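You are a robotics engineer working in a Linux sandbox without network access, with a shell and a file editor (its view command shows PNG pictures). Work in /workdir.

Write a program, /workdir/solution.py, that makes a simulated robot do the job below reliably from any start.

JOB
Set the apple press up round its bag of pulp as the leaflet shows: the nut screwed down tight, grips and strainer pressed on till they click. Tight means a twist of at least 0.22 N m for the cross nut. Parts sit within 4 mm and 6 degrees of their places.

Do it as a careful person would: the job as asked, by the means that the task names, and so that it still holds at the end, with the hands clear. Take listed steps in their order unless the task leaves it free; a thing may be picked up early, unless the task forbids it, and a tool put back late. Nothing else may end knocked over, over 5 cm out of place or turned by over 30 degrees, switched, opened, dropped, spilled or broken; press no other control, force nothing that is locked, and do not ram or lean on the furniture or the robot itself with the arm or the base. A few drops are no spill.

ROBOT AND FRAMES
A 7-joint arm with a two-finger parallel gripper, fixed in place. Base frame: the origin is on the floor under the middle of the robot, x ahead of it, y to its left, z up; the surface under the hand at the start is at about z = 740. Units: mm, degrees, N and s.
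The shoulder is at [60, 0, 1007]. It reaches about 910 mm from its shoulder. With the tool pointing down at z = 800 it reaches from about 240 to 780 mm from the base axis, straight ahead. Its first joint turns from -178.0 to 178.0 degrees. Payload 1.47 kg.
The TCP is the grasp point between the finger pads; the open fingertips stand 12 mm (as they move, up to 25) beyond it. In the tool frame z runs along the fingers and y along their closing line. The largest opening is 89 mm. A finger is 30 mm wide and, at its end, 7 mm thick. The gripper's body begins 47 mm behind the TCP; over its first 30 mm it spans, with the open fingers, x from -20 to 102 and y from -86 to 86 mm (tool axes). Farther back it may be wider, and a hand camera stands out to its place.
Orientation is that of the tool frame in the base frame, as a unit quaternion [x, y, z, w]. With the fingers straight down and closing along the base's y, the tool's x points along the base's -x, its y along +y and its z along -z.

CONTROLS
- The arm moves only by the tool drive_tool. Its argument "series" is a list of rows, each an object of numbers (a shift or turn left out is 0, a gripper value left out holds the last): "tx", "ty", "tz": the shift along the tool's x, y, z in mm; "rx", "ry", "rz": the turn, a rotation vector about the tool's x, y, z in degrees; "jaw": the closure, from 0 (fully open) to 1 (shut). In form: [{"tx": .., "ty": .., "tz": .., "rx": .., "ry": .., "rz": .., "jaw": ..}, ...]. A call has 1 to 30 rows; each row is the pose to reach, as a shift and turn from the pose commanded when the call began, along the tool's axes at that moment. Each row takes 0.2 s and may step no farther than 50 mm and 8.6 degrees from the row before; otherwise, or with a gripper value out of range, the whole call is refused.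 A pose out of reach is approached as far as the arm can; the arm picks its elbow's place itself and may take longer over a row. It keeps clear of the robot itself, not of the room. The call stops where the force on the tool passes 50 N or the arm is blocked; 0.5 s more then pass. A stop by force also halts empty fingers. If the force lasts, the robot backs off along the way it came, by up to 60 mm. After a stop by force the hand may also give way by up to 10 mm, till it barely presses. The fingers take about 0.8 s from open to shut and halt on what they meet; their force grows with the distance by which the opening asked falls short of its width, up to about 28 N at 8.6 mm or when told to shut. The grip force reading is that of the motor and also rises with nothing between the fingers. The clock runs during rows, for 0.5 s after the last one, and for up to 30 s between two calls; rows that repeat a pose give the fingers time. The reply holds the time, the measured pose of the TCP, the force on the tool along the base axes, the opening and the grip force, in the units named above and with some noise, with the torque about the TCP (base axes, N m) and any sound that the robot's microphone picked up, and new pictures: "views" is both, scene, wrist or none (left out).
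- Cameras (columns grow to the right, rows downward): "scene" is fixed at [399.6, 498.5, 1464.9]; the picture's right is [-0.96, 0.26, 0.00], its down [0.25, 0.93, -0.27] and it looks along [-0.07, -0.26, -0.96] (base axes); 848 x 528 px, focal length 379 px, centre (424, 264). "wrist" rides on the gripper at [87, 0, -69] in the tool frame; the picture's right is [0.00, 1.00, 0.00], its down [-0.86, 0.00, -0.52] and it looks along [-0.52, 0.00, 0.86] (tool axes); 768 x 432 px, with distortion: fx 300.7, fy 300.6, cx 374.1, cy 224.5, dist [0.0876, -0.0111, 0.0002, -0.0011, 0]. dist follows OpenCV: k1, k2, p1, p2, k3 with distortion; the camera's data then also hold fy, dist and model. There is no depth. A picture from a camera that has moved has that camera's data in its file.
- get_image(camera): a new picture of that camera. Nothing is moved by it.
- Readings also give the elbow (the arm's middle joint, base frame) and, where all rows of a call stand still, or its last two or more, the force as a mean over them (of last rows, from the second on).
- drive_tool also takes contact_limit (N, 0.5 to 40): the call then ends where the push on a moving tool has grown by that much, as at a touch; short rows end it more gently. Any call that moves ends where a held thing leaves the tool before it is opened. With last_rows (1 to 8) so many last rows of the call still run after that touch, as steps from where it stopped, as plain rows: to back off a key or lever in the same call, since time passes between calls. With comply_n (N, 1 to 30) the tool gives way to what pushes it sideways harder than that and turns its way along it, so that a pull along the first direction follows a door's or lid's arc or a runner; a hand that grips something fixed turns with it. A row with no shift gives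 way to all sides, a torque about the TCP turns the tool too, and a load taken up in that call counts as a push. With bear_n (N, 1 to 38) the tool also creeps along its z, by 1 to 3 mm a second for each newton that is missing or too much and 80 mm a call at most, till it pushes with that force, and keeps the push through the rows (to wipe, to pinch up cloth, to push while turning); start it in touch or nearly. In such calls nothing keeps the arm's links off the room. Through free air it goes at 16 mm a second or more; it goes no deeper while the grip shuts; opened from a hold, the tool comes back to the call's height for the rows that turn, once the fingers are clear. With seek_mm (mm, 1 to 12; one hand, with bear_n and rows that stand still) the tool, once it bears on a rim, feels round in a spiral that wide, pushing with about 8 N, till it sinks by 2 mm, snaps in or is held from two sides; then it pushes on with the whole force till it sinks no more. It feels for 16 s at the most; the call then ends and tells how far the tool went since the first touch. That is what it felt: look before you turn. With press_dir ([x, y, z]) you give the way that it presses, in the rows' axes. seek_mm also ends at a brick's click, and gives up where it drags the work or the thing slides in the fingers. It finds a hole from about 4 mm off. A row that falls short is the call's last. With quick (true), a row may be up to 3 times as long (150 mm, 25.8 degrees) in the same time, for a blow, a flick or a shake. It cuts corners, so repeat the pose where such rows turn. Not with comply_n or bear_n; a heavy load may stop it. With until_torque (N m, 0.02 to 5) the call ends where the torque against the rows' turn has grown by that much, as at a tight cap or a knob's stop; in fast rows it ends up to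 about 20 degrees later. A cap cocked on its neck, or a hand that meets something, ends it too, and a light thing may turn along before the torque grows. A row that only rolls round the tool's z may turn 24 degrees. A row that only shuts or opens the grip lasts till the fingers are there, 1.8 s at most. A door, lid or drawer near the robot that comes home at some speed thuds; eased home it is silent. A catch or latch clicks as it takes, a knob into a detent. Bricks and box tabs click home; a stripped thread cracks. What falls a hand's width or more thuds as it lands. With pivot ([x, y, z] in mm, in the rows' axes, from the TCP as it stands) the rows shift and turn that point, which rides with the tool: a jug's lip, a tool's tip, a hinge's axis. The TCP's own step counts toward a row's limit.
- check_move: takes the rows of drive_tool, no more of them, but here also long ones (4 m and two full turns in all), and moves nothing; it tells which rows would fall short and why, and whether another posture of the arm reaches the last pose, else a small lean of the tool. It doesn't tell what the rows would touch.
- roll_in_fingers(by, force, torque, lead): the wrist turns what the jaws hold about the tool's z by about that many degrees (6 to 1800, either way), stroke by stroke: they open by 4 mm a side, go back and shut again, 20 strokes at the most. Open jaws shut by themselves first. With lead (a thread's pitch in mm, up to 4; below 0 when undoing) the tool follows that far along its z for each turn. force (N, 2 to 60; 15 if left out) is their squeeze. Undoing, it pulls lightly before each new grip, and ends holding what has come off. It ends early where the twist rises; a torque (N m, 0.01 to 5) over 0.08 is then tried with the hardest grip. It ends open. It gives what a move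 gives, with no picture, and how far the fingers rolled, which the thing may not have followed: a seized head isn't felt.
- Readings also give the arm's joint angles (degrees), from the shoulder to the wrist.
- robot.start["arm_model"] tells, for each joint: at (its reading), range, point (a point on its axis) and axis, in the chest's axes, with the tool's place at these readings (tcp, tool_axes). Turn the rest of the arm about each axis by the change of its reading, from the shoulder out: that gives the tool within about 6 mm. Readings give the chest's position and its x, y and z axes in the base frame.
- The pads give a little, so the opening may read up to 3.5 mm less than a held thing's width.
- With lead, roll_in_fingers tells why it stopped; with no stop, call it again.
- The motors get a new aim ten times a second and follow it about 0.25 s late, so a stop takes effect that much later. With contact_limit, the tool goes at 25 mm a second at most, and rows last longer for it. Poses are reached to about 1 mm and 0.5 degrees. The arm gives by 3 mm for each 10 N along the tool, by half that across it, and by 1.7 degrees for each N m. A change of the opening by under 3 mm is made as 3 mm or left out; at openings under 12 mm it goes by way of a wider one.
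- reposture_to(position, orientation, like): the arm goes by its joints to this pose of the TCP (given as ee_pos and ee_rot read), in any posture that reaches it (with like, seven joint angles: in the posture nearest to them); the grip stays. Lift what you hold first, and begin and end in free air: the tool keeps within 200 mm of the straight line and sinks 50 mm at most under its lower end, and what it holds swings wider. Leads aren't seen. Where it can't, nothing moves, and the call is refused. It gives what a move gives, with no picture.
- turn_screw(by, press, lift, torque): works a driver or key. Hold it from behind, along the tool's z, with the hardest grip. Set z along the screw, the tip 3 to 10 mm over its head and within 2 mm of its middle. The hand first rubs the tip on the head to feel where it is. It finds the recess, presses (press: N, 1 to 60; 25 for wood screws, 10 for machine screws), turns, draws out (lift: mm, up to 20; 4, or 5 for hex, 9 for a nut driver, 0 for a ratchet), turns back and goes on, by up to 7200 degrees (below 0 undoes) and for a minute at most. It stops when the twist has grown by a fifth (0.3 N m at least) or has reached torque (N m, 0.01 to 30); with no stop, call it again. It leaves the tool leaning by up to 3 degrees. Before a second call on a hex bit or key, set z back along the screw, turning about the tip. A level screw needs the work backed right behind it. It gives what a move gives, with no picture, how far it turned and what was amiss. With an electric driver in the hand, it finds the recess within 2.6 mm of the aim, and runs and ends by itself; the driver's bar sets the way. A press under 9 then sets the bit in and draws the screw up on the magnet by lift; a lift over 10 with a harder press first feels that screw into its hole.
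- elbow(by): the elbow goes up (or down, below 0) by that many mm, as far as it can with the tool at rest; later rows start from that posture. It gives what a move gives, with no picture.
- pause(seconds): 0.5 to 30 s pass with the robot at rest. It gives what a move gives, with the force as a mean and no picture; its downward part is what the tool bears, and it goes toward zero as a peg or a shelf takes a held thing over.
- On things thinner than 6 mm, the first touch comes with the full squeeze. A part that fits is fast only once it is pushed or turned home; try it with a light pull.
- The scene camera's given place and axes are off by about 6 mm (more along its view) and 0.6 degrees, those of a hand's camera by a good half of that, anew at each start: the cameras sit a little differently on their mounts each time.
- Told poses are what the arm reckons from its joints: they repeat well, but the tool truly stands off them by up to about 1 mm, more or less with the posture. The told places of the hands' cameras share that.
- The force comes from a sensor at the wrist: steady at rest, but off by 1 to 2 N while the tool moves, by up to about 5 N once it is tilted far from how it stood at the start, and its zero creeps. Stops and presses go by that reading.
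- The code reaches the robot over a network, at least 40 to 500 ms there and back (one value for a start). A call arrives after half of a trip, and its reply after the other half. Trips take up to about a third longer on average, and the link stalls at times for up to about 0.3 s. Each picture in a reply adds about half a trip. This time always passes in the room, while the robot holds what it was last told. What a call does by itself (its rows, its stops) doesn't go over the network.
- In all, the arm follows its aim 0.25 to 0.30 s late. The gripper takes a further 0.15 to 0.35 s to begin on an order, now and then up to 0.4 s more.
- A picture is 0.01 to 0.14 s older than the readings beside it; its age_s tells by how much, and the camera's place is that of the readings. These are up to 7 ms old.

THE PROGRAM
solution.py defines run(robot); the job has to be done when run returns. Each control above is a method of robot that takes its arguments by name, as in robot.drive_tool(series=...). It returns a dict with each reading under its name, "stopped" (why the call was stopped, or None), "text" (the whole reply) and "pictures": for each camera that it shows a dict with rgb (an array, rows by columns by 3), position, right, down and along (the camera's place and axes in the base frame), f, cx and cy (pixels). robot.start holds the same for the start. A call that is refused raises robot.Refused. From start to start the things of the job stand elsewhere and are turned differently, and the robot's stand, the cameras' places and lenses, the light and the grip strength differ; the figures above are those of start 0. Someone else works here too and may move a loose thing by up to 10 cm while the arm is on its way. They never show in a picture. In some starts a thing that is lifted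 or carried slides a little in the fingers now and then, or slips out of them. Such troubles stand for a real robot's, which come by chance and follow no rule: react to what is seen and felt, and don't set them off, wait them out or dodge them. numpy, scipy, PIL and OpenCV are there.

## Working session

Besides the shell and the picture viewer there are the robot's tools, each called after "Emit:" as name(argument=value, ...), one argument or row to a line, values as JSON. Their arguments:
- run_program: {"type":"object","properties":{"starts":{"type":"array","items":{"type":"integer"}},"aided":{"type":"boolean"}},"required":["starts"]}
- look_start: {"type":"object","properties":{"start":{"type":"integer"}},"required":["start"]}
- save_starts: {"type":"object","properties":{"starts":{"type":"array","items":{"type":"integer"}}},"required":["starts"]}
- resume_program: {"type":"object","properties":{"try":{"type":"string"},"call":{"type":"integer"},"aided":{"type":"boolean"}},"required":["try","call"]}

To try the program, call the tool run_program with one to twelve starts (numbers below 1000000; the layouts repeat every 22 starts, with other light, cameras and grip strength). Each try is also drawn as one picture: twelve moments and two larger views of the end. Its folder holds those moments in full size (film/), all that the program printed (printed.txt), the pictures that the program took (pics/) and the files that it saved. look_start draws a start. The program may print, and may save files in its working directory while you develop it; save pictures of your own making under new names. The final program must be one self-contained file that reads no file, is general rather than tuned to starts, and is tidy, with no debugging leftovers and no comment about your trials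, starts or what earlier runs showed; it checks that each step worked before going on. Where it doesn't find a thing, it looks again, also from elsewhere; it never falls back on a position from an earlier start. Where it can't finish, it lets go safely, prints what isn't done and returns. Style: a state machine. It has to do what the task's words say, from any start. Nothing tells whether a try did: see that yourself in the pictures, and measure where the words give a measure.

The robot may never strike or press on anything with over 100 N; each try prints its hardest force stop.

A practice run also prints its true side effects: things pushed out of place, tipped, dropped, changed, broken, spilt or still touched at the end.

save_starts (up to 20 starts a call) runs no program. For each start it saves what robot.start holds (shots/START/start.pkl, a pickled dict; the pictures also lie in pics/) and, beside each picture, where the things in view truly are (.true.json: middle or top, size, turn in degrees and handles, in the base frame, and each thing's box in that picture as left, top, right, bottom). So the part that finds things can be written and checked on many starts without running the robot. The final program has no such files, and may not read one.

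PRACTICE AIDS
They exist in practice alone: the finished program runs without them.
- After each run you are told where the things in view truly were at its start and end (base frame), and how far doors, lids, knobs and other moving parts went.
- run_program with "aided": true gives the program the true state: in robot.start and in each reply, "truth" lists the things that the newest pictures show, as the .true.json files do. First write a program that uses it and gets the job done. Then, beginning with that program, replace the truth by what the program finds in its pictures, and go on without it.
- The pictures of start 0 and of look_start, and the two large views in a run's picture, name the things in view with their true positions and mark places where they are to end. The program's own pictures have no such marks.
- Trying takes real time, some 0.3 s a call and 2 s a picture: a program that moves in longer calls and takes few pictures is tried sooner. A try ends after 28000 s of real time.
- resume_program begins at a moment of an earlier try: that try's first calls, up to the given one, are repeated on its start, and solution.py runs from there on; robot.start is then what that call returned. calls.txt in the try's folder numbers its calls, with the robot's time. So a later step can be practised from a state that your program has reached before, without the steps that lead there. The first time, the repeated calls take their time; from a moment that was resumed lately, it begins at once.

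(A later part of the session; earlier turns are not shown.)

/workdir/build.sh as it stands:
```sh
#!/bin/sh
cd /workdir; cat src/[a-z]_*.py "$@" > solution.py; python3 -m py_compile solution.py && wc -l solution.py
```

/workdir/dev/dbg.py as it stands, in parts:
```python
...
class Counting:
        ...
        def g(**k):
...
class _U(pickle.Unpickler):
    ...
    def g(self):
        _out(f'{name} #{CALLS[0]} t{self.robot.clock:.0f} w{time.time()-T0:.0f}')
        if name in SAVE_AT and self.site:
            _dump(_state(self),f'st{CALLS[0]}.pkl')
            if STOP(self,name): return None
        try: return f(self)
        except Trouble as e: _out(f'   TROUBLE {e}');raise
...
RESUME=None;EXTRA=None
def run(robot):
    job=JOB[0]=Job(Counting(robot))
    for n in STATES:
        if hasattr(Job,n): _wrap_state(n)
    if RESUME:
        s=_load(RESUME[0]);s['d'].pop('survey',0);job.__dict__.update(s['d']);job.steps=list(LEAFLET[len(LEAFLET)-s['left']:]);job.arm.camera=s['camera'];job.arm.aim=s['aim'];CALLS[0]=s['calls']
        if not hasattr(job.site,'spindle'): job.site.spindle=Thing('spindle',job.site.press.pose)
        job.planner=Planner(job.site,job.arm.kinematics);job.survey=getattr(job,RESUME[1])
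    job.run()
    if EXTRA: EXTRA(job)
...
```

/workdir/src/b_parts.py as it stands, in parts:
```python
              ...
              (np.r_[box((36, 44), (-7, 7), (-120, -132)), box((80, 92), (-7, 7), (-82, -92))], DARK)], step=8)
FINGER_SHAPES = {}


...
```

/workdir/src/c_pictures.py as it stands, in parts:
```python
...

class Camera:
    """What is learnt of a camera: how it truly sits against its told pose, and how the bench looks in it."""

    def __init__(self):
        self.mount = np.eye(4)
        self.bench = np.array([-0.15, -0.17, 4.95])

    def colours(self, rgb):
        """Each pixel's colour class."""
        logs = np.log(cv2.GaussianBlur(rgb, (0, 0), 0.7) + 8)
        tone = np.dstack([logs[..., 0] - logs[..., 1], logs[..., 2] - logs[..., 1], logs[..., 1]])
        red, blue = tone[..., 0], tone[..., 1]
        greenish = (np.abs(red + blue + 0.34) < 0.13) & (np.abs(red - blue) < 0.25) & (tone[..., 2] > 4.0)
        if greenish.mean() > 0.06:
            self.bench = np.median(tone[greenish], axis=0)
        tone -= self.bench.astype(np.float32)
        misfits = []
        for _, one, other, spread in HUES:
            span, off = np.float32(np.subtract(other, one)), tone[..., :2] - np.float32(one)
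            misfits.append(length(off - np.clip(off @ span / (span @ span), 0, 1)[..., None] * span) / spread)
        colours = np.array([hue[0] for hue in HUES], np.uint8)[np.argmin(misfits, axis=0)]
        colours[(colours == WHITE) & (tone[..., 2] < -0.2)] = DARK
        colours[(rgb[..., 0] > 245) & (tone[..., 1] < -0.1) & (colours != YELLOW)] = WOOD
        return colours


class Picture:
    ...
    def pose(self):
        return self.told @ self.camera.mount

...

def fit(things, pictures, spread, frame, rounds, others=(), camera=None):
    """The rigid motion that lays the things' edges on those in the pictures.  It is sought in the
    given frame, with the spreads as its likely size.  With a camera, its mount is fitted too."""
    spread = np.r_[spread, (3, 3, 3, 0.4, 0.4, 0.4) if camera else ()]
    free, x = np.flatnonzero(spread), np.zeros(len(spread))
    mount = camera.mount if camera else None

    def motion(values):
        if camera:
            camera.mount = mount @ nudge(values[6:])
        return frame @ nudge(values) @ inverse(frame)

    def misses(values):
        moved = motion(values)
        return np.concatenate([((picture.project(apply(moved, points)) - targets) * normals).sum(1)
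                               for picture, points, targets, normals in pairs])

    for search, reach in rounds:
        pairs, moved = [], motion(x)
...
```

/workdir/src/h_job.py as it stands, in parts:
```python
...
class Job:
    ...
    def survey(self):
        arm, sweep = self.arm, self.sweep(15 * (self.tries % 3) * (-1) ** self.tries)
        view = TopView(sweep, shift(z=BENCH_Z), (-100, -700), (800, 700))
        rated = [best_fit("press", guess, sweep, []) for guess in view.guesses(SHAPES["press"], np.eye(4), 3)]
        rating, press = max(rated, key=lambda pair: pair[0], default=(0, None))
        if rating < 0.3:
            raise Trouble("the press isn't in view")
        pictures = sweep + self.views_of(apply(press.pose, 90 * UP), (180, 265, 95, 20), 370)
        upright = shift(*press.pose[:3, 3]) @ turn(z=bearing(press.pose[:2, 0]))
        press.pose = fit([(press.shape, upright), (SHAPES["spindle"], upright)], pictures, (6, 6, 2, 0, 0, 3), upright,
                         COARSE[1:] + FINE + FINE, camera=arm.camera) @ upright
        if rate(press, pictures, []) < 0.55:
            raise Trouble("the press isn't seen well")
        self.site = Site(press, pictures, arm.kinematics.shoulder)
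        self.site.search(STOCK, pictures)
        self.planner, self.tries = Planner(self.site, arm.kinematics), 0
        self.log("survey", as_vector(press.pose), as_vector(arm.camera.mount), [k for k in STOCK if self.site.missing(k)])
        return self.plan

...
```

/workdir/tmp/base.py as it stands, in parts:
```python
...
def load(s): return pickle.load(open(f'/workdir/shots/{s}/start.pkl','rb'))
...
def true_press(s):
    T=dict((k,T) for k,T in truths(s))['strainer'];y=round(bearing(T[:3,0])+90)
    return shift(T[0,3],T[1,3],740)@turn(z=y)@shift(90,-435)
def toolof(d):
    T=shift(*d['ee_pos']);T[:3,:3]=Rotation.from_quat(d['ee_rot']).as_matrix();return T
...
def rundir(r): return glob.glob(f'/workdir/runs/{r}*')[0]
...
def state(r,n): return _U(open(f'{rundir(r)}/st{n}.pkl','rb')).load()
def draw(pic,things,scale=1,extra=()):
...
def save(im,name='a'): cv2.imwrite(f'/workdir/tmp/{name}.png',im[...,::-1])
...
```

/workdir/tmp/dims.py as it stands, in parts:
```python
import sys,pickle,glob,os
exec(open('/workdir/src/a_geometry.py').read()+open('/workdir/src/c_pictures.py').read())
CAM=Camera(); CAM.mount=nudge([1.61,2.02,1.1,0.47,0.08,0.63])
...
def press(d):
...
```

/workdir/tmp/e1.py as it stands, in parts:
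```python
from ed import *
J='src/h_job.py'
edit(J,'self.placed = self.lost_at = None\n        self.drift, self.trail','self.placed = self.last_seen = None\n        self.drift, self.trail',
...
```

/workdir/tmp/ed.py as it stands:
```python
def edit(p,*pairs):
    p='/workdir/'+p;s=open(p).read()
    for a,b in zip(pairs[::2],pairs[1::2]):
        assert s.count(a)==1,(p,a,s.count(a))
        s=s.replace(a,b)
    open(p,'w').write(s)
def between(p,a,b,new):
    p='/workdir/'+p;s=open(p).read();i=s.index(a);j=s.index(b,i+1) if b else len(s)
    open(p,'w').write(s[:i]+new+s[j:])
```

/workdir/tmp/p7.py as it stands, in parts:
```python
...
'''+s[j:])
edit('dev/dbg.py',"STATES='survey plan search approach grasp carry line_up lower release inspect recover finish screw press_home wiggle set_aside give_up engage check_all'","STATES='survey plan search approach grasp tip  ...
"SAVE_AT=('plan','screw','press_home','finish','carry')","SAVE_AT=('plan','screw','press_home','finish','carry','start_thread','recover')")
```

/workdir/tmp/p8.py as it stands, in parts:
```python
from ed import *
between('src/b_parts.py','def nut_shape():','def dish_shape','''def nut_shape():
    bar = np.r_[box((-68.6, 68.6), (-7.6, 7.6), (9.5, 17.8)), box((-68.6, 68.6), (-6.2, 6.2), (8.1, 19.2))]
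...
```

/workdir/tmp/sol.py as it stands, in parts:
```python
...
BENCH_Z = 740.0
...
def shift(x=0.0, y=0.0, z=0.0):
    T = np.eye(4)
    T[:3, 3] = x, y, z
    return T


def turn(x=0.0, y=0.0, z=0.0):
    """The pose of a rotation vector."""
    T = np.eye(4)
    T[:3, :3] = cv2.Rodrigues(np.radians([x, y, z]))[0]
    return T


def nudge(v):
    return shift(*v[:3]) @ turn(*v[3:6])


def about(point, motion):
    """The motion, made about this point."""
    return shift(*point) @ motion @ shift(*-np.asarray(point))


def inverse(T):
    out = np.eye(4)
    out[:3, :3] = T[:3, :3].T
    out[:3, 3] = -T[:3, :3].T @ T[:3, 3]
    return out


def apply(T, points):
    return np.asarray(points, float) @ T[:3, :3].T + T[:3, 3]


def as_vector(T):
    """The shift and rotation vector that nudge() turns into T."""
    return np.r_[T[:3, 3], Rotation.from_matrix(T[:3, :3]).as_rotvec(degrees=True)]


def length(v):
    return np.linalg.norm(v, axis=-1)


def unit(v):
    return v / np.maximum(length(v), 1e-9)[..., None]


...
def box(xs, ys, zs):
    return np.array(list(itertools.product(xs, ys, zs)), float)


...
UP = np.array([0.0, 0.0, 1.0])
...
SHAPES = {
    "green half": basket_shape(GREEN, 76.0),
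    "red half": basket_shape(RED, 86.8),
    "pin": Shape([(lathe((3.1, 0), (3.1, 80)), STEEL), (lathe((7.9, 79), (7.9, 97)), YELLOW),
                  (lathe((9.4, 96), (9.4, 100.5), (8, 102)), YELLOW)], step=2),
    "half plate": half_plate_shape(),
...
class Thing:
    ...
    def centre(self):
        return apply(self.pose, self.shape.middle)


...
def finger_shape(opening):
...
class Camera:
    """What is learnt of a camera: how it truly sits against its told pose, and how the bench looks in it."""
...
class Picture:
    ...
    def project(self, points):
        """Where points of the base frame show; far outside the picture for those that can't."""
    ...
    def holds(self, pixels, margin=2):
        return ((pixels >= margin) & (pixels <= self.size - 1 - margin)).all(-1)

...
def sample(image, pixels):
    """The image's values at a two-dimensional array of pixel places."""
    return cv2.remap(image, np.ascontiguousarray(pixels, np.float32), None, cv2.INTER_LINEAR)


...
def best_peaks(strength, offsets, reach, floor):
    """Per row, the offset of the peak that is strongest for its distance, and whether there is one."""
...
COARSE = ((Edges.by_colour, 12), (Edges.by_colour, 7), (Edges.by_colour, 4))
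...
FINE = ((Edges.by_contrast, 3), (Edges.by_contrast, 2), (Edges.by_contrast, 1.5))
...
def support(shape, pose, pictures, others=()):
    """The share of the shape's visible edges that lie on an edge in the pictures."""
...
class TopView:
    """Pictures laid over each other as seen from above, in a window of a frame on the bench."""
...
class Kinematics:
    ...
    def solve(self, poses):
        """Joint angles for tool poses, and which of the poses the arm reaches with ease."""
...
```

Emit:
resume_program(
  try="018_start7",
  call=149,
  aided=true,
)

```text
start 7: the program crashed; ended at 306 s after 0 calls; force stops 0; side effects: press plate is still touched; picture: runs/019_start7/film.png
truly, at the start (base frame, mm): half plate middle [505.0, 225.0, 758.0], turned -44.0 degrees; half plate middle [600.0, 294.0, 758.0], turned -48.0 degrees; press block middle [358.0, 175.0, 752.0], turned 38.0 degrees; press block middle [293.0, 231.0, 752.0], turned 24.0 degrees; press block middle [424.0, 122.0, 752.0], turned 65.0 degrees; press block middle [483.0, 63.0, 752.0], turned 44.0 degrees; press block middle [573.0, 40.0, 752.0], turned 55.0 degrees; press block middle [759.0, 16.0, 752.0], turned 60.0 degrees; thrust plate middle [690.0, 116.0, 753.0], turned -125.0 degrees; blue juice dish middle [143.0, 387.0, 762.0], turned 24.0 degrees; green basket half middle [373.0, 610.0, 792.0], turned -115.0 degrees; red basket half middle [175.0, 536.0, 792.0], turned 138.0 degrees; basket pin middle [82.0, 694.0, 795.0], turned -45.0 degrees; basket pin middle [121.0, 733.0, 795.0], turned -45.0 degrees; cross nut middle [220.0, 813.0, 755.0], turned 163.0 degrees; outlet strainer middle [44.0, 656.0, 791.0], turned -45.0 degrees
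truly, at the end (base frame, mm): half plate middle [444.0, 439.0, 942.0], turned -45.0 degrees; half plate middle [600.0, 294.0, 758.0], turned -48.0 degrees; press block middle [358.0, 175.0, 752.0], turned 38.0 degrees; press block middle [293.0, 231.0, 752.0], turned 24.0 degrees; press block middle [424.0, 122.0, 752.0], turned 65.0 degrees; press block middle [483.0, 63.0, 752.0], turned 44.0 degrees; press block middle [573.0, 40.0, 752.0], turned 55.0 degrees; press block middle [759.0, 16.0, 752.0], turned 60.0 degrees; thrust plate middle [690.0, 116.0, 753.0], turned -125.0 degrees; blue juice dish middle [143.0, 387.0, 762.0], turned 24.0 degrees; green basket half middle [441.0, 441.0, 862.0], turned -45.0 degrees; red basket half middle [388.0, 387.0, 862.0], turned 135.0 degrees; basket pin middle [344.0, 483.0, 868.0], turned 16.0 degrees; basket pin middle [485.0, 344.0, 868.0], turned 16.0 degrees; cross nut middle [220.0, 813.0, 755.0], turned 163.0 degrees; yellow grip middle [679.0, -48.0, 752.0], turned -31.0 degrees
Traceback (most recent call last):
  File "solution.py", line 1908, in run
    job=JOB[0]=Job(Counting(robot))
               ~~~^^^^^^^^^^^^^^^^^
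  File "solution.py", line 1376, in __init__
    self.robot, self.arm = robot, Arm(robot)
                                  ~~~^^^^^^^
  File "solution.py", line 912, in __init__
    self.camera_at = inverse(self.pose) @ Picture(robot.start["pictures"]["wrist"], self.camera).told
                                                  ~~~~~~~~~~~~~~~~~~~~~~~^^^^^^^^^
KeyError: 'wrist'
```

```bash
cd /workdir; python3 - <<'E'
import sys;sys.path.insert(0,'tmp')
from ed import *
edit('dev/dbg.py',"def run(robot):\n","def run(robot):\n    if 'wrist' not in robot.start.get('pictures',{}): robot.start['pictures']=robot.get_image(camera='wrist')['pictures']\n")
E
./build.sh dev/dbg.py dev/x.py
```

```text
1936 solution.py
```

Emit:
resume_program(
  try="018_start7",
  call=149,
  aided=true,
)

```text
start 7: the program ran to its end; ended at 406 s after 74 calls; force stops 0; side effects: press plate is still touched; picture: runs/020_start7/film.png
truly, at the start (base frame, mm): half plate middle [505.0, 225.0, 758.0], turned -44.0 degrees; half plate middle [600.0, 294.0, 758.0], turned -48.0 degrees; press block middle [358.0, 175.0, 752.0], turned 38.0 degrees; press block middle [293.0, 231.0, 752.0], turned 24.0 degrees; press block middle [424.0, 122.0, 752.0], turned 65.0 degrees; press block middle [483.0, 63.0, 752.0], turned 44.0 degrees; press block middle [573.0, 40.0, 752.0], turned 55.0 degrees; press block middle [759.0, 16.0, 752.0], turned 60.0 degrees; thrust plate middle [690.0, 116.0, 753.0], turned -125.0 degrees; blue juice dish middle [143.0, 387.0, 762.0], turned 24.0 degrees; green basket half middle [373.0, 610.0, 792.0], turned -115.0 degrees; red basket half middle [175.0, 536.0, 792.0], turned 138.0 degrees; basket pin middle [82.0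, 694.0, 795.0], turned -45.0 degrees; basket pin middle [121.0, 733.0, 795.0], turned -45.0 degrees; cross nut middle [220.0, 813.0, 755.0], turned 163.0 degrees; outlet strainer middle [44.0, 656.0, 791.0], turned -45.0 degrees
truly, at the end (base frame, mm): half plate middle [439.0, 439.0, 939.0], turned -45.0 degrees; half plate middle [600.0, 294.0, 758.0], turned -48.0 degrees; press block middle [358.0, 175.0, 752.0], turned 38.0 degrees; press block middle [293.0, 231.0, 752.0], turned 24.0 degrees; press block middle [424.0, 122.0, 752.0], turned 65.0 degrees; press block middle [483.0, 63.0, 752.0], turned 44.0 degrees; press block middle [573.0, 40.0, 752.0], turned 55.0 degrees; press block middle [759.0, 16.0, 752.0], turned 60.0 degrees; thrust plate middle [690.0, 116.0, 753.0], turned -125.0 degrees; blue juice dish middle [143.0, 387.0, 762.0], turned 24.0 degrees; green basket half middle [441.0, 441.0, 862.0], turned -45.0 degrees; red basket half middle [388.0, 387.0, 862.0], turned 135.0 degrees; basket pin middle [344.0, 483.0, 868.0], turned 16.0 degrees; basket pin middle [485.0, 344.0, 868.0], turned 16.0 degrees; cross nut middle [220.0, 813.0, 755.0], turned 163.0 degrees; yellow grip middle [679.0, -48.0, 752.0], turned -31.0 degrees
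half plate [444.0, 439.0, 942.0] -45.0 0 [149.0, 73.0, 36.0]
green basket half [441.0, 441.0, 862.0] -45.0 0 [216.0, 94.0, 105.0]
red basket half [388.0, 387.0, 862.0] 135.0 0 [216.0, 94.0, 105.0]
basket pin [344.0, 483.0, 868.0] 16.0 1 [19.0, 19.0, 102.0]
basket pin [485.0, 344.0, 868.0] 16.0 1 [19.0, 19.0, 102.0]
green half [443.2 442.3 862.5] 45.2
red half [387.1 386.8 861.6] -135.2
pin [344.5 484.6 868.1] 105.0
pin [486.  343.9 869. ] 105.4
held [442.5 440.1 940.6] 45.2 press [ 4.164e+02  4.142e+02  7.399e+02  1.000e-01 -2.000e-01  4.510e+01]
0 -4 h 28.4 [-0.   1.8] [-0.1  0.6 -0.4] [ 0.01  0.08 -0.04]
0 -3 h 28.9 [-0.1  1.1] [-0.6  2.8 -1.1] [ 0.11  0.06 -0.17]
0 -2 h 27.5 [ 0.3 -0.3] [-0.6  3.5 -2.1] [ 0.08  0.02 -0.18]
0 2 h 17.5 [ 0.5 -0.2] [ 0.1  0.  -0.9] [-0.03  0.01  0.  ]
0 3 h 28.2 [ 0.3 -0.4] [ 2.8 -1.1 -2. ] [-0.03 -0.1   0.07]
0 4 h 28.6 [ 0.  -1.6] [ 1.7 -0.9 -0.4] [-0.03  0.01  0.03]
-1.5 -3 h 27.4 [0.4 1.1] [-0.2  1.  -1.5] [ 0.    0.02 -0.06]
-1.5 -1.5 h 25.4 [0.  0.1] [-0.2  0.4 -1. ] [-0.01  0.03 -0.02]
-1.5 0 h 24.5 [ 0.3 -0.8] [ 0.2 -0.5  0.2] [0.02 0.04 0.01]
-1.5 1.5 h 18.6 [ 0.1 -0.1] [ 0.3  0.  -1. ] [-0.02  0.03 -0.01]
-1.5 3 h 28.4 [ 0.2 -0.7] [ 3.  -0.9 -2.2] [-0.04 -0.09  0.07]
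-3 -2 h 30.2 [0.8 1.2] [ 0.5  0.2 -1.4] [ 0.01  0.01 -0.02]
-3 0 h 29.7 [ 0.8 -0.3] [ 2.7  2.3 -1.5] [ 0.03 -0.09 -0.09]
-3 2 h 29.7 [ 0.6 -0.2] [ 0.8  0.3 -1.5] [ 0.03 -0.02 -0.03]
```

```bash
cd /workdir; ls shots | tr '\n' ' '; cd tmp; cat > f0.py <<'E'
from base import *
ims=[]
for s in (0,7):
    d=load(s);p=Picture(d['pictures']['wrist'],Camera());T=toolof(d)
    print(as_vector(inverse(T)@p.told),p.focal,p.centre,p.lens,d['width'])
    im=draw(p,[],2)
    im=(255*(im/255)**0.6).astype(np.uint8)
    ims.append(im[430:])
save(np.vstack(ims))
E
python3 f0.py
```

```text
0 1 10 11 12 13 14 15 16 17 18 19 2 20 21 22 23 24 25 26 27 28 29 3 30 31 32 33 34 35 36 37 38 39 4 5 6 7 8 9 [ 86.1    0.2  -69.5  -24.39 -24.45  87.61] [300.7 300.6] [374.1 224.5] [ 0.09 -0.01  0.   -0.    0.  ] 88.9
[ 85.6    0.9  -69.3  -24.46 -24.42  87.6 ] [300.7 300.6] [374.1 224.5] [ 0.09 -0.01  0.   -0.    0.  ] 88.8
```

View /workdir/tmp/a.png

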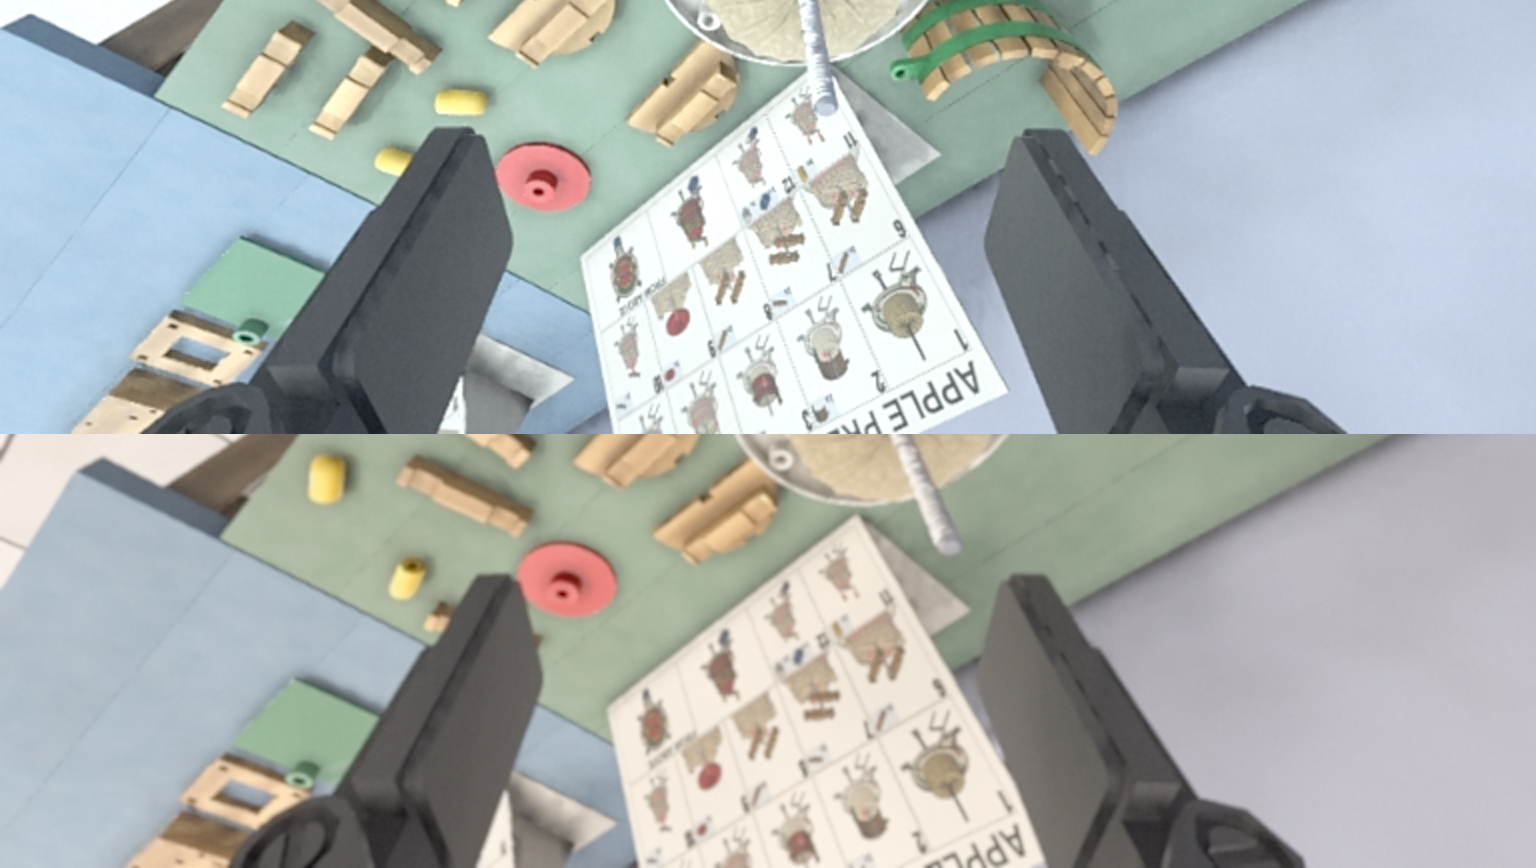

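```bash
cd /workdir; grep -h "survey \[" runs/018_*/log.txt; cd tmp; cat > f0.py <<'E'
from base import *
F=set()
for s in range(40):
    d=load(s);p=Picture(d['pictures']['wrist'],Camera());T=toolof(d);q=d['pictures']['scene']
    F.add((tuple(p.focal.round(1).tolist()),tuple(p.centre.round(1).tolist()),tuple(p.lens.round(3).tolist()),round(q['f'])))
for f in sorted(F)[:12]: print(f)
print(len(F))
E
python3 f0.py
```

```text
   survey [451.6 377.0 738.7 0.0 0.0 45.0] [0.4 2.0 4.0 -0.4 -0.1 -0.2] []
   survey [379.4 447.0 739.2 0.0 0.0 45.0] [-1.6 -0.5 -3.8 0.1 0.3 0.3] []
   survey [484.8 -2.8 738.7 0.0 0.0 0.1] [2.3 -1.3 -2.3 0.1 0.1 0.1] []
   survey [535.4 -51.4 739.1 0.0 0.0 0.1] [2.0 1.4 3.1 0.1 -0.3 -0.4] []
   survey [379.1 445.2 738.5 0.0 0.0 45.2] [1.2 2.5 5.0 0.3 0.5 -0.2] []
   survey [535.5 -2.4 737.7 0.0 0.0 0.0] [-2.3 -0.7 -2.5 0.2 0.2 -0.1] []
   survey [416.2 413.2 739.3 0.0 0.0 45.2] [-1.3 -1.6 -5.9 0.1 -0.4 0.0] []
   survey [486.1 -3.1 739.0 0.0 0.0 0.0] [2.2 -1.5 -6.7 0.1 0.1 0.1] []
((300.7, 300.6), (374.1, 224.5), (0.088, -0.011, 0.0, -0.001, 0.0), 283)
((300.7, 300.6), (374.1, 224.5), (0.088, -0.011, 0.0, -0.001, 0.0), 291)
((300.7, 300.6), (374.1, 224.5), (0.088, -0.011, 0.0, -0.001, 0.0), 306)
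((300.7, 300.6), (374.1, 224.5), (0.088, -0.011, 0.0, -0.001, 0.0), 309)
((300.7, 300.6), (374.1, 224.5), (0.088, -0.011, 0.0, -0.001, 0.0), 320)
((300.7, 300.6), (374.1, 224.5), (0.088, -0.011, 0.0, -0.001, 0.0), 325)
((300.7, 300.6), (374.1, 224.5), (0.088, -0.011, 0.0, -0.001, 0.0), 326)
((300.7, 300.6), (374.1, 224.5), (0.088, -0.011, 0.0, -0.001, 0.0), 327)
((300.7, 300.6), (374.1, 224.5), (0.088, -0.011, 0.0, -0.001, 0.0), 328)
((300.7, 300.6), (374.1, 224.5), (0.088, -0.011, 0.0, -0.001, 0.0), 332)
((300.7, 300.6), (374.1, 224.5), (0.088, -0.011, 0.0, -0.001, 0.0), 338)
((300.7, 300.6), (374.1, 224.5), (0.088, -0.011, 0.0, -0.001, 0.0), 340)
23
```

Emit:
save_starts(
  starts=[900,901,902,903,904,905,906,907,908,909,910,911,912,913,914,915,916,917,918,919],
)

```text
shots/900: start.pkl, pics/000_scene.true.json, pics/000_wrist.true.json
shots/901: start.pkl, pics/000_scene.true.json, pics/000_wrist.true.json
shots/902: start.pkl, pics/000_scene.true.json, pics/000_wrist.true.json
shots/903: start.pkl, pics/000_scene.true.json, pics/000_wrist.true.json
shots/904: start.pkl, pics/000_scene.true.json, pics/000_wrist.true.json
shots/905: start.pkl, pics/000_scene.true.json, pics/000_wrist.true.json
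shots/906: start.pkl, pics/000_scene.true.json, pics/000_wrist.true.json
shots/907: start.pkl, pics/000_scene.true.json, pics/000_wrist.true.json
shots/908: start.pkl, pics/000_scene.true.json, pics/000_wrist.true.json
shots/909: start.pkl, pics/000_scene.true.json, pics/000_wrist.true.json
shots/910: start.pkl, pics/000_scene.true.json, pics/000_wrist.true.json
shots/911: start.pkl, pics/000_scene.true.json, pics/000_wrist.true.json
shots/912: start.pkl, pics/000_scene.true.json, pics/000_wrist.true.json
shots/913: start.pkl, pics/000_scene.true.json, pics/000_wrist.true.json
shots/914: start.pkl, pics/000_scene.true.json, pics/000_wrist.true.json
shots/915: start.pkl, pics/000_scene.true.json, pics/000_wrist.true.json
shots/916: start.pkl, pics/000_scene.true.json, pics/000_wrist.true.json
shots/917: start.pkl, pics/000_scene.true.json, pics/000_wrist.true.json
shots/918: start.pkl, pics/000_scene.true.json, pics/000_wrist.true.json
shots/919: start.pkl, pics/000_scene.true.json, pics/000_wrist.true.json
```

```bash
cd /workdir/tmp; cat > f1.py <<'E'
from base import *
S=list(range(40))+list(range(900,920))
def pic(s):
    d=load(s);p=Picture(d['pictures']['wrist'],Camera());return p,toolof(d),d['width']
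def segs(v,w):
    gap,xf,xn,tip,cx,cz,th,xo=v;g=w/2+gap
    L=[((-xf,g,-20),(-xf,g,tip-cz-2)),((-xf+cx+2,g,tip),(xn-cx-2,g,tip)),((xn-cx,g+1.5,tip),(xn-cx,g+th-1,tip)),((xo,g+th,tip-cz-1),(xo,g+th,tip-15))]
    return np.array([np.array(l)*[1,s,1] for s in(1,-1) for l in L])
if __name__=='__main__':
    ims=[]
    for s,m in((0,[0.4,2,4,-.4,-.1,-.2]),(9,[2.2,-1.5,-6.7,.1,.1,.1])):
        p,T,w=pic(s);p.camera.mount=nudge(m)
        im=draw(p,[],5);im=(255*(im/255)**0.55).astype(np.uint8)
        for a,b in segs([0,15,15,12,4,4,7,15],w):
            for q in p.project(apply(T,np.linspace(a,b,8))): cv2.circle(im,tuple(((q+.5)*5-.5).round().astype(int)),2,(255,0,255),-1)
        ims.append(im[265*5:,140*5:290*5])
    save(np.hstack(ims))
E
python3 f1.py
```

```text
(no output)
```

View /workdir/tmp/a.png

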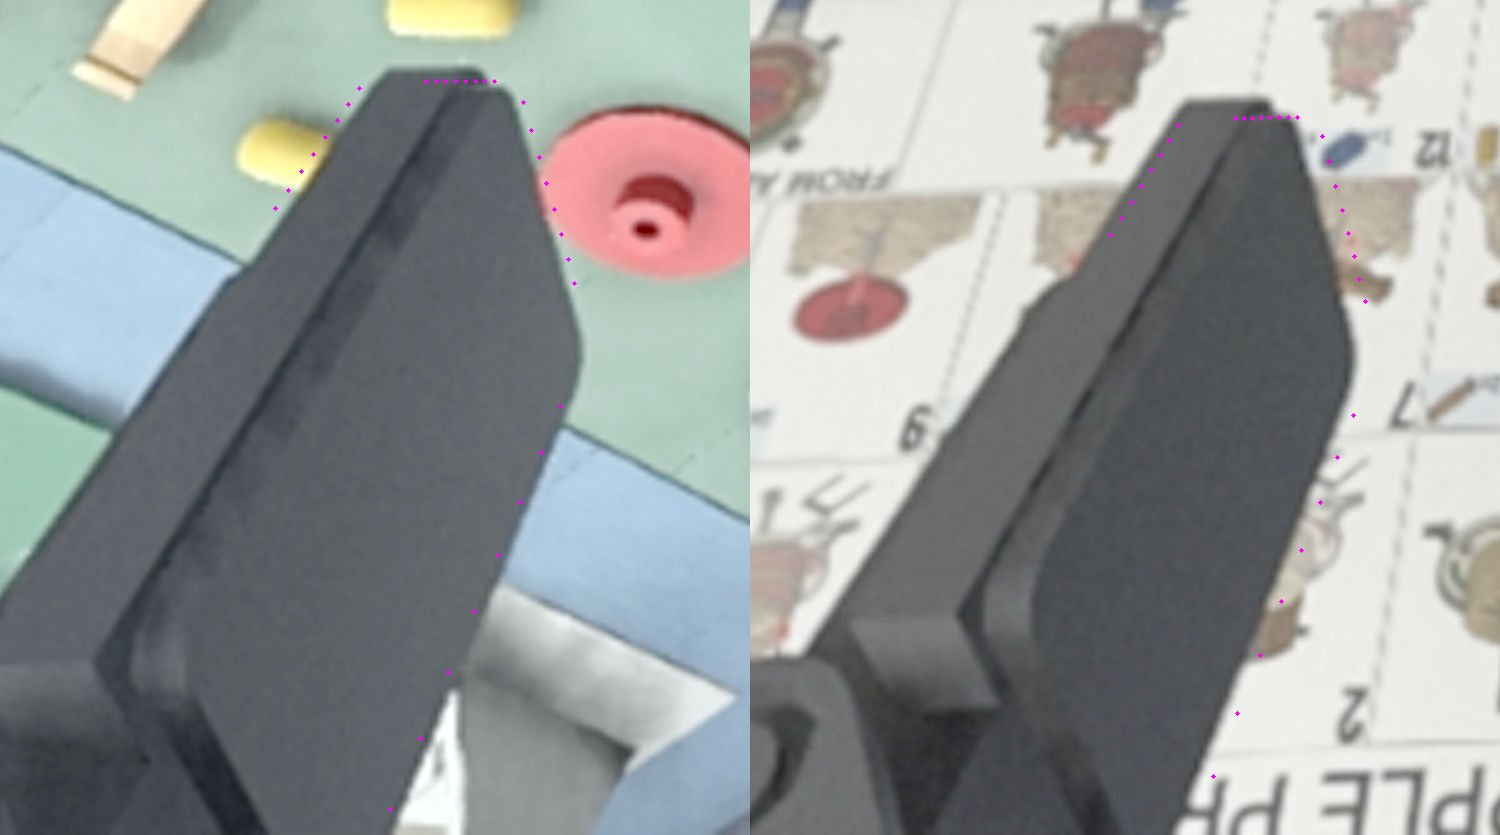

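```bash
cd /workdir/tmp; cat > f2.py <<'E'
from f1 import *
from scipy.optimize import least_squares
# segments of the finger at +y: (a, b, which coordinate of each end is fitted), y counted from the pad's face
A0=np.array([[[-14.5,0,-22],[-14.5,0,5]],[[-9,0,11.5],[9,0,11.5]],[[14,3.3,12],[14,6.3,12]],[[15,7,9],[15,7,-3]],[[14,8.5,-8],[14,10,-24]]],float)
AX=[0,2,2,1,1];CNT=[14,9,4,7,8]
def geom(v):
    A=A0.copy()
    for i,ax in enumerate(AX): A[i,0,ax]+=v[2*i];A[i,1,ax]+=v[2*i+(i!=2)]
    return A
def pts(A,w):
    P=[];D=[]
    for s in(1,-1):
        for (a,b),n in zip(A,CNT):
            P.append((np.linspace(a,b,n)+[0,w/2,0])*[1,s,1]);D.append(np.tile(unit(b-a)*[1,s,1],(n,1)))
    return np.vstack(P),np.vstack(D)
def meas(p,T,w,A,reach):
    P,D=pts(A,w);px=p.project(apply(T,P));n=unit(p.project(apply(T,P+.5*D))-px)[:,::-1]*[1,-1]
    inner=p.project(apply(T,np.c_[np.full(len(P),3),np.sign(P[:,1])*(w/2+2),np.full(len(P),-5)]))
    n*=np.sign(((px-inner)*n).sum(1))[:,None]
    off=np.arange(-reach-1,reach+1.01,.5);g=p.rgb.mean(2)
    line=px[:,None]+n[:,None]*off[None,:,None];side=(n[:,::-1]*[1,-1])[:,None]
    val=sum(sample(g,line+k*side) for k in(-1,0,1))/3
    o,f=best_peaks((val[:,3:]-val[:,:-3]),(off[3:]+off[:-3])/2,reach,8.)
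    return px+n*o[:,None],n,f&p.holds(px,3)
SP=np.array([2,2,4,.25,.25,.25])
def res(m,p,T,w,A,M):
    p.camera.mount=nudge(m);return (((p.project(apply(T,pts(A,w)[0]))-M[0])*M[1]).sum(1))*M[2]
def fitm(m,p,T,w,A,reaches):
    for r in reaches:
        p.camera.mount=nudge(m);M=meas(p,T,w,A,r)
        m=least_squares(lambda m:np.r_[res(m,p,T,w,A,M),m/SP*.5],m,loss='cauchy',f_scale=max(r/4,.5)).x
    return m,M
if __name__=='__main__':
    D=[pic(s) for s in S];v=np.zeros(10);ms=[np.zeros(6)]*len(D)
    for it in range(5):
        A=geom(v);out=[fitm(m,*d,A,(20,14,8,4) if it<2 else(4,2.5)) for m,d in zip(ms,D)];ms=[o[0] for o in out]
        # joint linear step
        rows=[];rhs=[];N=len(D)
        H=np.zeros((6*N+10,)*2);g=np.zeros(6*N+10)
        for i,(d,(m,M)) in enumerate(zip(D,out)):
            r=res(m,*d,A,M);w=1/(1+(r/(1 if it<2 else .5))**2)*0.5
            J=np.array([(res(m+1e-3*e,*d,A,M)-r)/1e-3 for e in np.eye(6)]+[(res(m,*d,geom(v+1e-3*e),M)-r)/1e-3 for e in np.eye(10)]).T
            ix=np.r_[6*i+np.arange(6),6*N+np.arange(10)];H[np.ix_(ix,ix)]+=J.T@(J*w[:,None]);g[ix]+=J.T@(w*r)
            H[ix[:6],ix[:6]]+=1/SP**2;g[ix[:6]]+=m/SP**2
        H[6*N:,6*N:]+=np.eye(10)/4;g[6*N:]+=v/4
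        st=-np.linalg.solve(H,g);v=v+st[6*N:];ms=[m+st[6*i:6*i+6] for i,m in enumerate(ms)]
        R=np.array([res(m,*d,geom(v),o[1]) for m,d,o in zip(ms,D,out)])
        print(it,v,'mean',np.mean(ms,0),'sd',np.std(ms,0),'mad',np.median(np.abs(R[R!=0])))
    print(geom(v).round(2).tolist());print(np.median(R,0).round(1));print(np.median(np.abs(R),1).round(2))
    for s in(0,10,11,2,3,5,7,9): print(s,ms[S.index(s)])
    pickle.dump((v,ms),open('fing.pkl','wb'))
E
OMP_NUM_THREADS=1 python3 f2.py
```

```text
0 [-0.82 -0.72  0.33  0.33 -0.02  0.    0.04  0.03  0.15 -1.18] mean [ 0.27  0.27  0.72 -0.    0.06  0.04] sd [1.97 1.96 3.91 0.16 0.23 0.24] mad 0.17941146369108857
1 [ 0.36  0.39 -0.55 -0.5   0.4   0.    0.86  0.88  1.08 -0.32] mean [ 0.3  -0.21 -0.43  0.    0.03 -0.  ] sd [1.9  2.15 4.1  0.13 0.16 0.14] mad 0.16930763901920967
2 [ 0.28  0.31 -0.52 -0.47  0.33  0.    0.8   0.82  1.03 -0.39] mean [ 0.31 -0.17 -0.35  0.    0.03 -0.01] sd [1.94 2.16 4.09 0.12 0.14 0.14] mad 0.16048877594266445
3 [ 0.28  0.3  -0.51 -0.47  0.33  0.    0.8   0.81  1.03 -0.39] mean [ 0.31 -0.17 -0.35  0.    0.03 -0.01] sd [1.94 2.16 4.09 0.12 0.14 0.14] mad 0.16028345113171844
4 [ 0.28  0.3  -0.51 -0.47  0.33  0.    0.8   0.81  1.03 -0.39] mean [ 0.31 -0.17 -0.34  0.    0.03 -0.01] sd [1.94 2.16 4.09 0.12 0.14 0.14] mad 0.16098399259843738
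[[[-14.22, 0.0, -22.0], [-14.2, 0.0, 5.0]], [[-9.0, 0.0, 10.99], [9.0, 0.0, 11.03]], [[14.0, 3.3, 12.33], [14.0, 6.3, 12.33]], [[15.0, 7.8, 9.0], [15.0, 7.81, -3.0]], [[14.0, 9.53, -8.0], [14.0, 9.61, -24.0]]]
[ 0.   0.   0.   0.  -0.  -0.  -0.  -0.  -0.  -0.  -0.  -0.  -0.  -0.  -0.  -0.  -0.  -0.  -0.   0.   0.   0.   0.   0.   0.   0.   0.   0.1  0.1 -0.   0.
  0.   0.  -0.   0.1  0.1 -0.  -0.1 -0.1 -0.1 -0.1 -0.2  0.   0.   0.   0.  -0.  -0.  -0.   0.   0.   0.   0.   0.   0.1  0.   0.   0.1  0.1  0.  -0.   0.
 -0.  -0.  -0.   0.  -0.1 -0.  -0.  -0.  -0.  -0.   0.   0.   0.   0.1 -0.  -0.1 -0.  -0.   0.   0.   0.1  0.1]
[0.14 0.17 0.16 0.17 0.1  0.11 0.12 0.2  0.16 0.14 0.22 0.13 0.12 0.18 0.1  0.17 0.08 0.16 0.15 0.21 0.21 0.12 0.18 0.1  0.1  0.16 0.22 0.38 0.24 0.24 0.14
 0.25 0.18 0.23 0.18 0.09 0.1  0.17 0.13 0.15 0.09 0.11 0.17 0.24 0.31 0.22 0.13 0.2  0.16 0.23 0.11 0.1  0.14 0.07 0.15 0.1  0.09 0.16 0.17 0.2 ]
0 [-0.04  0.72  3.44 -0.19 -0.04 -0.15]
10 [-0.82 -0.9  -4.33  0.09  0.02  0.12]
11 [ 2.82 -2.14 -1.37  0.14  0.2   0.06]
2 [ 0.41  0.73  2.93 -0.04 -0.02 -0.24]
3 [ 2.78  0.83  3.58 -0.06  0.24 -0.  ]
5 [-0.78 -2.   -3.25  0.11 -0.05 -0.01]
7 [-2.59 -2.82 -7.    0.2  -0.21 -0.05]
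9 [ 2.84 -2.2  -6.9   0.17  0.2   0.13]
```

```bash
cd /workdir; ls runs/018_start7/pics | head -8; python3 - <<'E'
import sys;sys.path.insert(0,'tmp')
from ed import *
edit('src/b_parts.py',"FINGER_SHAPES = {}\n",'''# An open finger's outline as the hand camera sees it: lines with y counted from the pad, and the way out across each.
FINGER_OUTLINE = [((-14.2, 0, -22), (-14.2, 0, 5), (-1.5, 0, 0)), ((-9, 0, 11), (9, 0, 11), (0, -1, 0)),
                  ((14, 3.3, 12.3), (14, 6.3, 12.3), (0.9, 0, 0.5)), ((15, 7.8, 9), (15, 7.8, -3), (0, 1, 0)),
                  ((14, 9.55, -8), (14, 9.6, -24), (0, 1, 0))]
FINGER_SHAPES = {}
''')
edit('src/c_pictures.py','''def fit(things, pictures, spread, frame, rounds, others=(), camera=None):
    """The rigid motion that lays the things' edges on those in the pictures.  It is sought in the
    given frame, with the spreads as its likely size.  With a camera, its mount is fitted too."""
    spread = np.r_[spread, (3, 3, 3, 0.4, 0.4, 0.4) if camera else ()]
    free, x = np.flatnonzero(spread), np.zeros(len(spread))
    mount = camera.mount if camera else None

    def motion(values):
        if camera:
            camera.mount = mount @ nudge(values[6:])
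''','''def sight_fingers(pictures, tool, opening):
    """Shifts the camera's mount till the open fingers, dark in all the pictures, show where they are.
    The tool's pose is that of the last picture."""
    picture, grey = pictures[-1], np.median([picture.rgb.mean(2) for picture in pictures], axis=0).astype(np.float32)
    rows = np.array([np.r_[point + [0, opening / 2, 0], outward] for a, b, outward in FINGER_OUTLINE
                     for point in np.linspace(a, b, 3 + int(length(np.subtract(a, b)) / 1.5))])
    rows = np.r_[rows, rows * [1, -1, 1, 1, -1, 1]]
    points, outward = apply(tool, rows[:, :3]), rows[:, 3:] @ tool[:3, :3].T
    for step, count in ((1.0, 8), (0.4, 4), (0.1, 5), (0.03, 4)):
        steps = step * np.arange(-count, count + 1)
        shifts = box(steps, steps, 2 * steps)
        moved, across = points - (shifts @ picture.pose[:3, :3].T)[:, None], max(step, 0.4) * outward
        contrast = sample(grey, picture.project(moved + across)) - sample(grey, picture.project(moved - across))
        picture.camera.mount = picture.camera.mount @ shift(*shifts[np.sqrt(np.maximum(contrast, 0) + 2).sum(1).argmax()])


def fit(things, pictures, spread, frame, rounds, others=(), camera=None):
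    """The rigid motion that lays the things' edges on those in the pictures.  It is sought in the given frame,
    with the spreads as its likely size.  With a camera, the turn of its mount about the fingers is fitted too."""
    spread = np.r_[spread, (0.3, 0.3, 0.3) if camera else ()]
    free, x = np.flatnonzero(spread), np.zeros(len(spread))
    mount = camera.mount if camera else None

    def motion(values):
        if camera:
            camera.mount = mount @ about(FINGERS_IN_VIEW, turn(*values[6:]))
''',"\n\nclass Camera:","FINGERS_IN_VIEW = (0.0, 38.0, 104.0)\n\n\nclass Camera:")
edit('src/h_job.py',"        view = TopView(sweep, shift(z=BENCH_Z)","        sight_fingers(sweep, arm.pose, arm.opening)\n        view = TopView(sweep, shift(z=BENCH_Z)")
E
cd tmp; cat >> base.py <<'E'
def runpics(r,cam):
    out=[]
    for f in sorted(glob.glob(f'{rundir(r)}/pics/*wrist.png')):
        if not os.path.exists(f[:-3]+'json'): continue
        d=json.load(open(f[:-3]+'json'));d['rgb']=cv2.imread(f)[...,::-1];out.append((os.path.basename(f),d))
        if len(out)>12: break
    return out
E
python3 -c "
from base import *
for n,d in runpics('018_start7',None): print(n,np.round(d['position']),list(d)[:3])
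print(d.keys())"
```

```text
000_scene.json
000_scene.png
000_wrist.json
000_wrist.png
001_scene.json
001_scene.png
005_wrist.json
005_wrist.png
000_wrist.png [ 235.  321. 1240.] ['position', 'right', 'down']
005_wrist.png [ -43.  498. 1264.] ['position', 'right', 'down']
008_wrist.png [ 218.  482. 1265.] ['position', 'right', 'down']
012_wrist.png [ 439.  338. 1265.] ['position', 'right', 'down']
016_wrist.png [ 557.  104. 1265.] ['position', 'right', 'down']
020_wrist.png [ 543. -158. 1266.] ['position', 'right', 'down']
024_wrist.png [ 419.  410. 1200.] ['position', 'right', 'down']
029_wrist.png [ 288.  548. 1146.] ['position', 'right', 'down']
034_wrist.png [ 573.  298. 1147.] ['position', 'right', 'down']
039_wrist.png [ 350.  232. 1147.] ['position', 'right', 'down']
045_wrist.png [444. 666. 993.] ['position', 'right', 'down']
052_wrist.png [ 444.  665. 1056.] ['position', 'right', 'down']
058_wrist.png [ 417.  530. 1104.] ['position', 'right', 'down']
dict_keys(['position', 'right', 'down', 'along', 'f', 'cx', 'cy', 'fy', 'dist', 'model', 'age_s', 'rgb'])
```

```bash
cd /workdir/tmp; cat > c1.py <<'E'
from base import *
v,ms=pickle.load(open('fing.pkl','rb'));out={}
for s in (0,2,3,5,7,9,10,11):
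    r=f'018_start{s}';cam=Camera();ds=runpics(r,cam);d0=load(s);at=inverse(toolof(d0))@Picture(d0['pictures']['wrist'],cam).told
    st=state(r,min(int(f.split('/st')[-1][:-4]) for f in glob.glob(rundir(r)+'/st*.pkl')))
    site=st['d']['site'];P=site.press.pose
    pics=[Picture(d,cam) for n,d in ds[1:10]]
    pics=pics[:5]+[p for p in pics[5:] if length(p.project(apply(P,90*UP))-p.centre)<30]
    for p in pics: p.fingers=[(finger_shape(89),p.told@inverse(at))]
    t=time.time();sight_fingers(pics[:5],pics[4].told@inverse(at),88.9)
    m=ms[s];f=np.array(FINGERS_IN_VIEW)
    print(s,'%.1fs'%(time.time()-t),as_vector(cam.mount)[:3],apply(nudge(m),f)-f,end=' ')
    P2=fit([(SHAPES['press'],P),(SHAPES['spindle'],P)],pics,(6,6,2,0,0,3),P,COARSE[1:]+FINE+FINE,camera=cam)@P
    T=true_press(s)
    print('rot',as_vector(cam.mount)[3:],'old',as_vector(inverse(T)@P)[[0,1,2,5]],'new',as_vector(inverse(T)@P2)[[0,1,2,5]],'%.2f'%support(SHAPES['press'],P2,pics),'%.2f'%support(SHAPES['press'],P,[(setattr(p,'camera',st['camera']),p)[1] for p in pics]))
    out[s]=(cam.mount,P2)
pickle.dump(out,open('mounts.pkl','wb'))
E
OMP_NUM_THREADS=1 python3 c1.py
```

```text
0 0.2s [0.   1.   3.34] [-0.01  1.07  3.31] rot [-0.82  0.05 -0.18] old [ 0.87 -1.   -1.28 -0.01] new [ 0.94 -1.37 -0.98 -0.12] 0.66 0.68
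2 0.2s [0.63 0.77 2.92] [0.53 0.8  2.9 ] rot [-0.02 -0.01 -0.43] old [ 0.42  0.59 -0.92  0.09] new [ 0.51  0.21 -0.83  0.07] 0.68 0.69
3 0.2s [3.27 0.9  3.54] [3.21 0.94 3.54] rot [ 0.04  0.28 -0.21] old [-2.07 -1.93 -1.49  0.16] new [-2.4  -1.77 -0.25  0.17] 0.64 0.65
5 0.2s [-0.87 -2.23 -3.34] [-0.87 -2.21 -3.17] rot [-0.02  0.04 -0.12] old [ 0.49 -0.39 -2.33  0.05] new [ 0.41 -0.27 -1.5   0.06] 0.66 0.68
7 0.2s [-3.03 -3.2  -6.94] [-2.94 -3.18 -6.87] rot [-0.13 -0.14  0.04] old [ 1.52  0.16 -0.67  0.21] new [ 1.68 -0.19 -0.35  0.14] 0.60 0.61
9 0.2s [ 3.17 -2.6  -7.06] [ 3.13 -2.51 -6.79] rot [-0.06 -0.08  0.14] old [ 1.14 -1.09 -1.01  0.03] new [ 1.24 -1.23 -0.61 -0.07] 0.67 0.68
10 0.2s [-0.93 -1.   -4.34] [-0.86 -1.06 -4.28] rot [0.03 0.17 0.3 ] old [-1.33 -0.1  -0.81 -0.01] new [-1.37 -0.01 -0.57  0.02] 0.70 0.70
11 0.2s [ 3.17 -2.34 -1.52] [ 3.15 -2.39 -1.28] rot [ 0.   -0.04  0.13] old [-0.22 -0.85 -1.28  0.06] new [-0.18 -0.74 -1.64  0.03] 0.67 0.68
```

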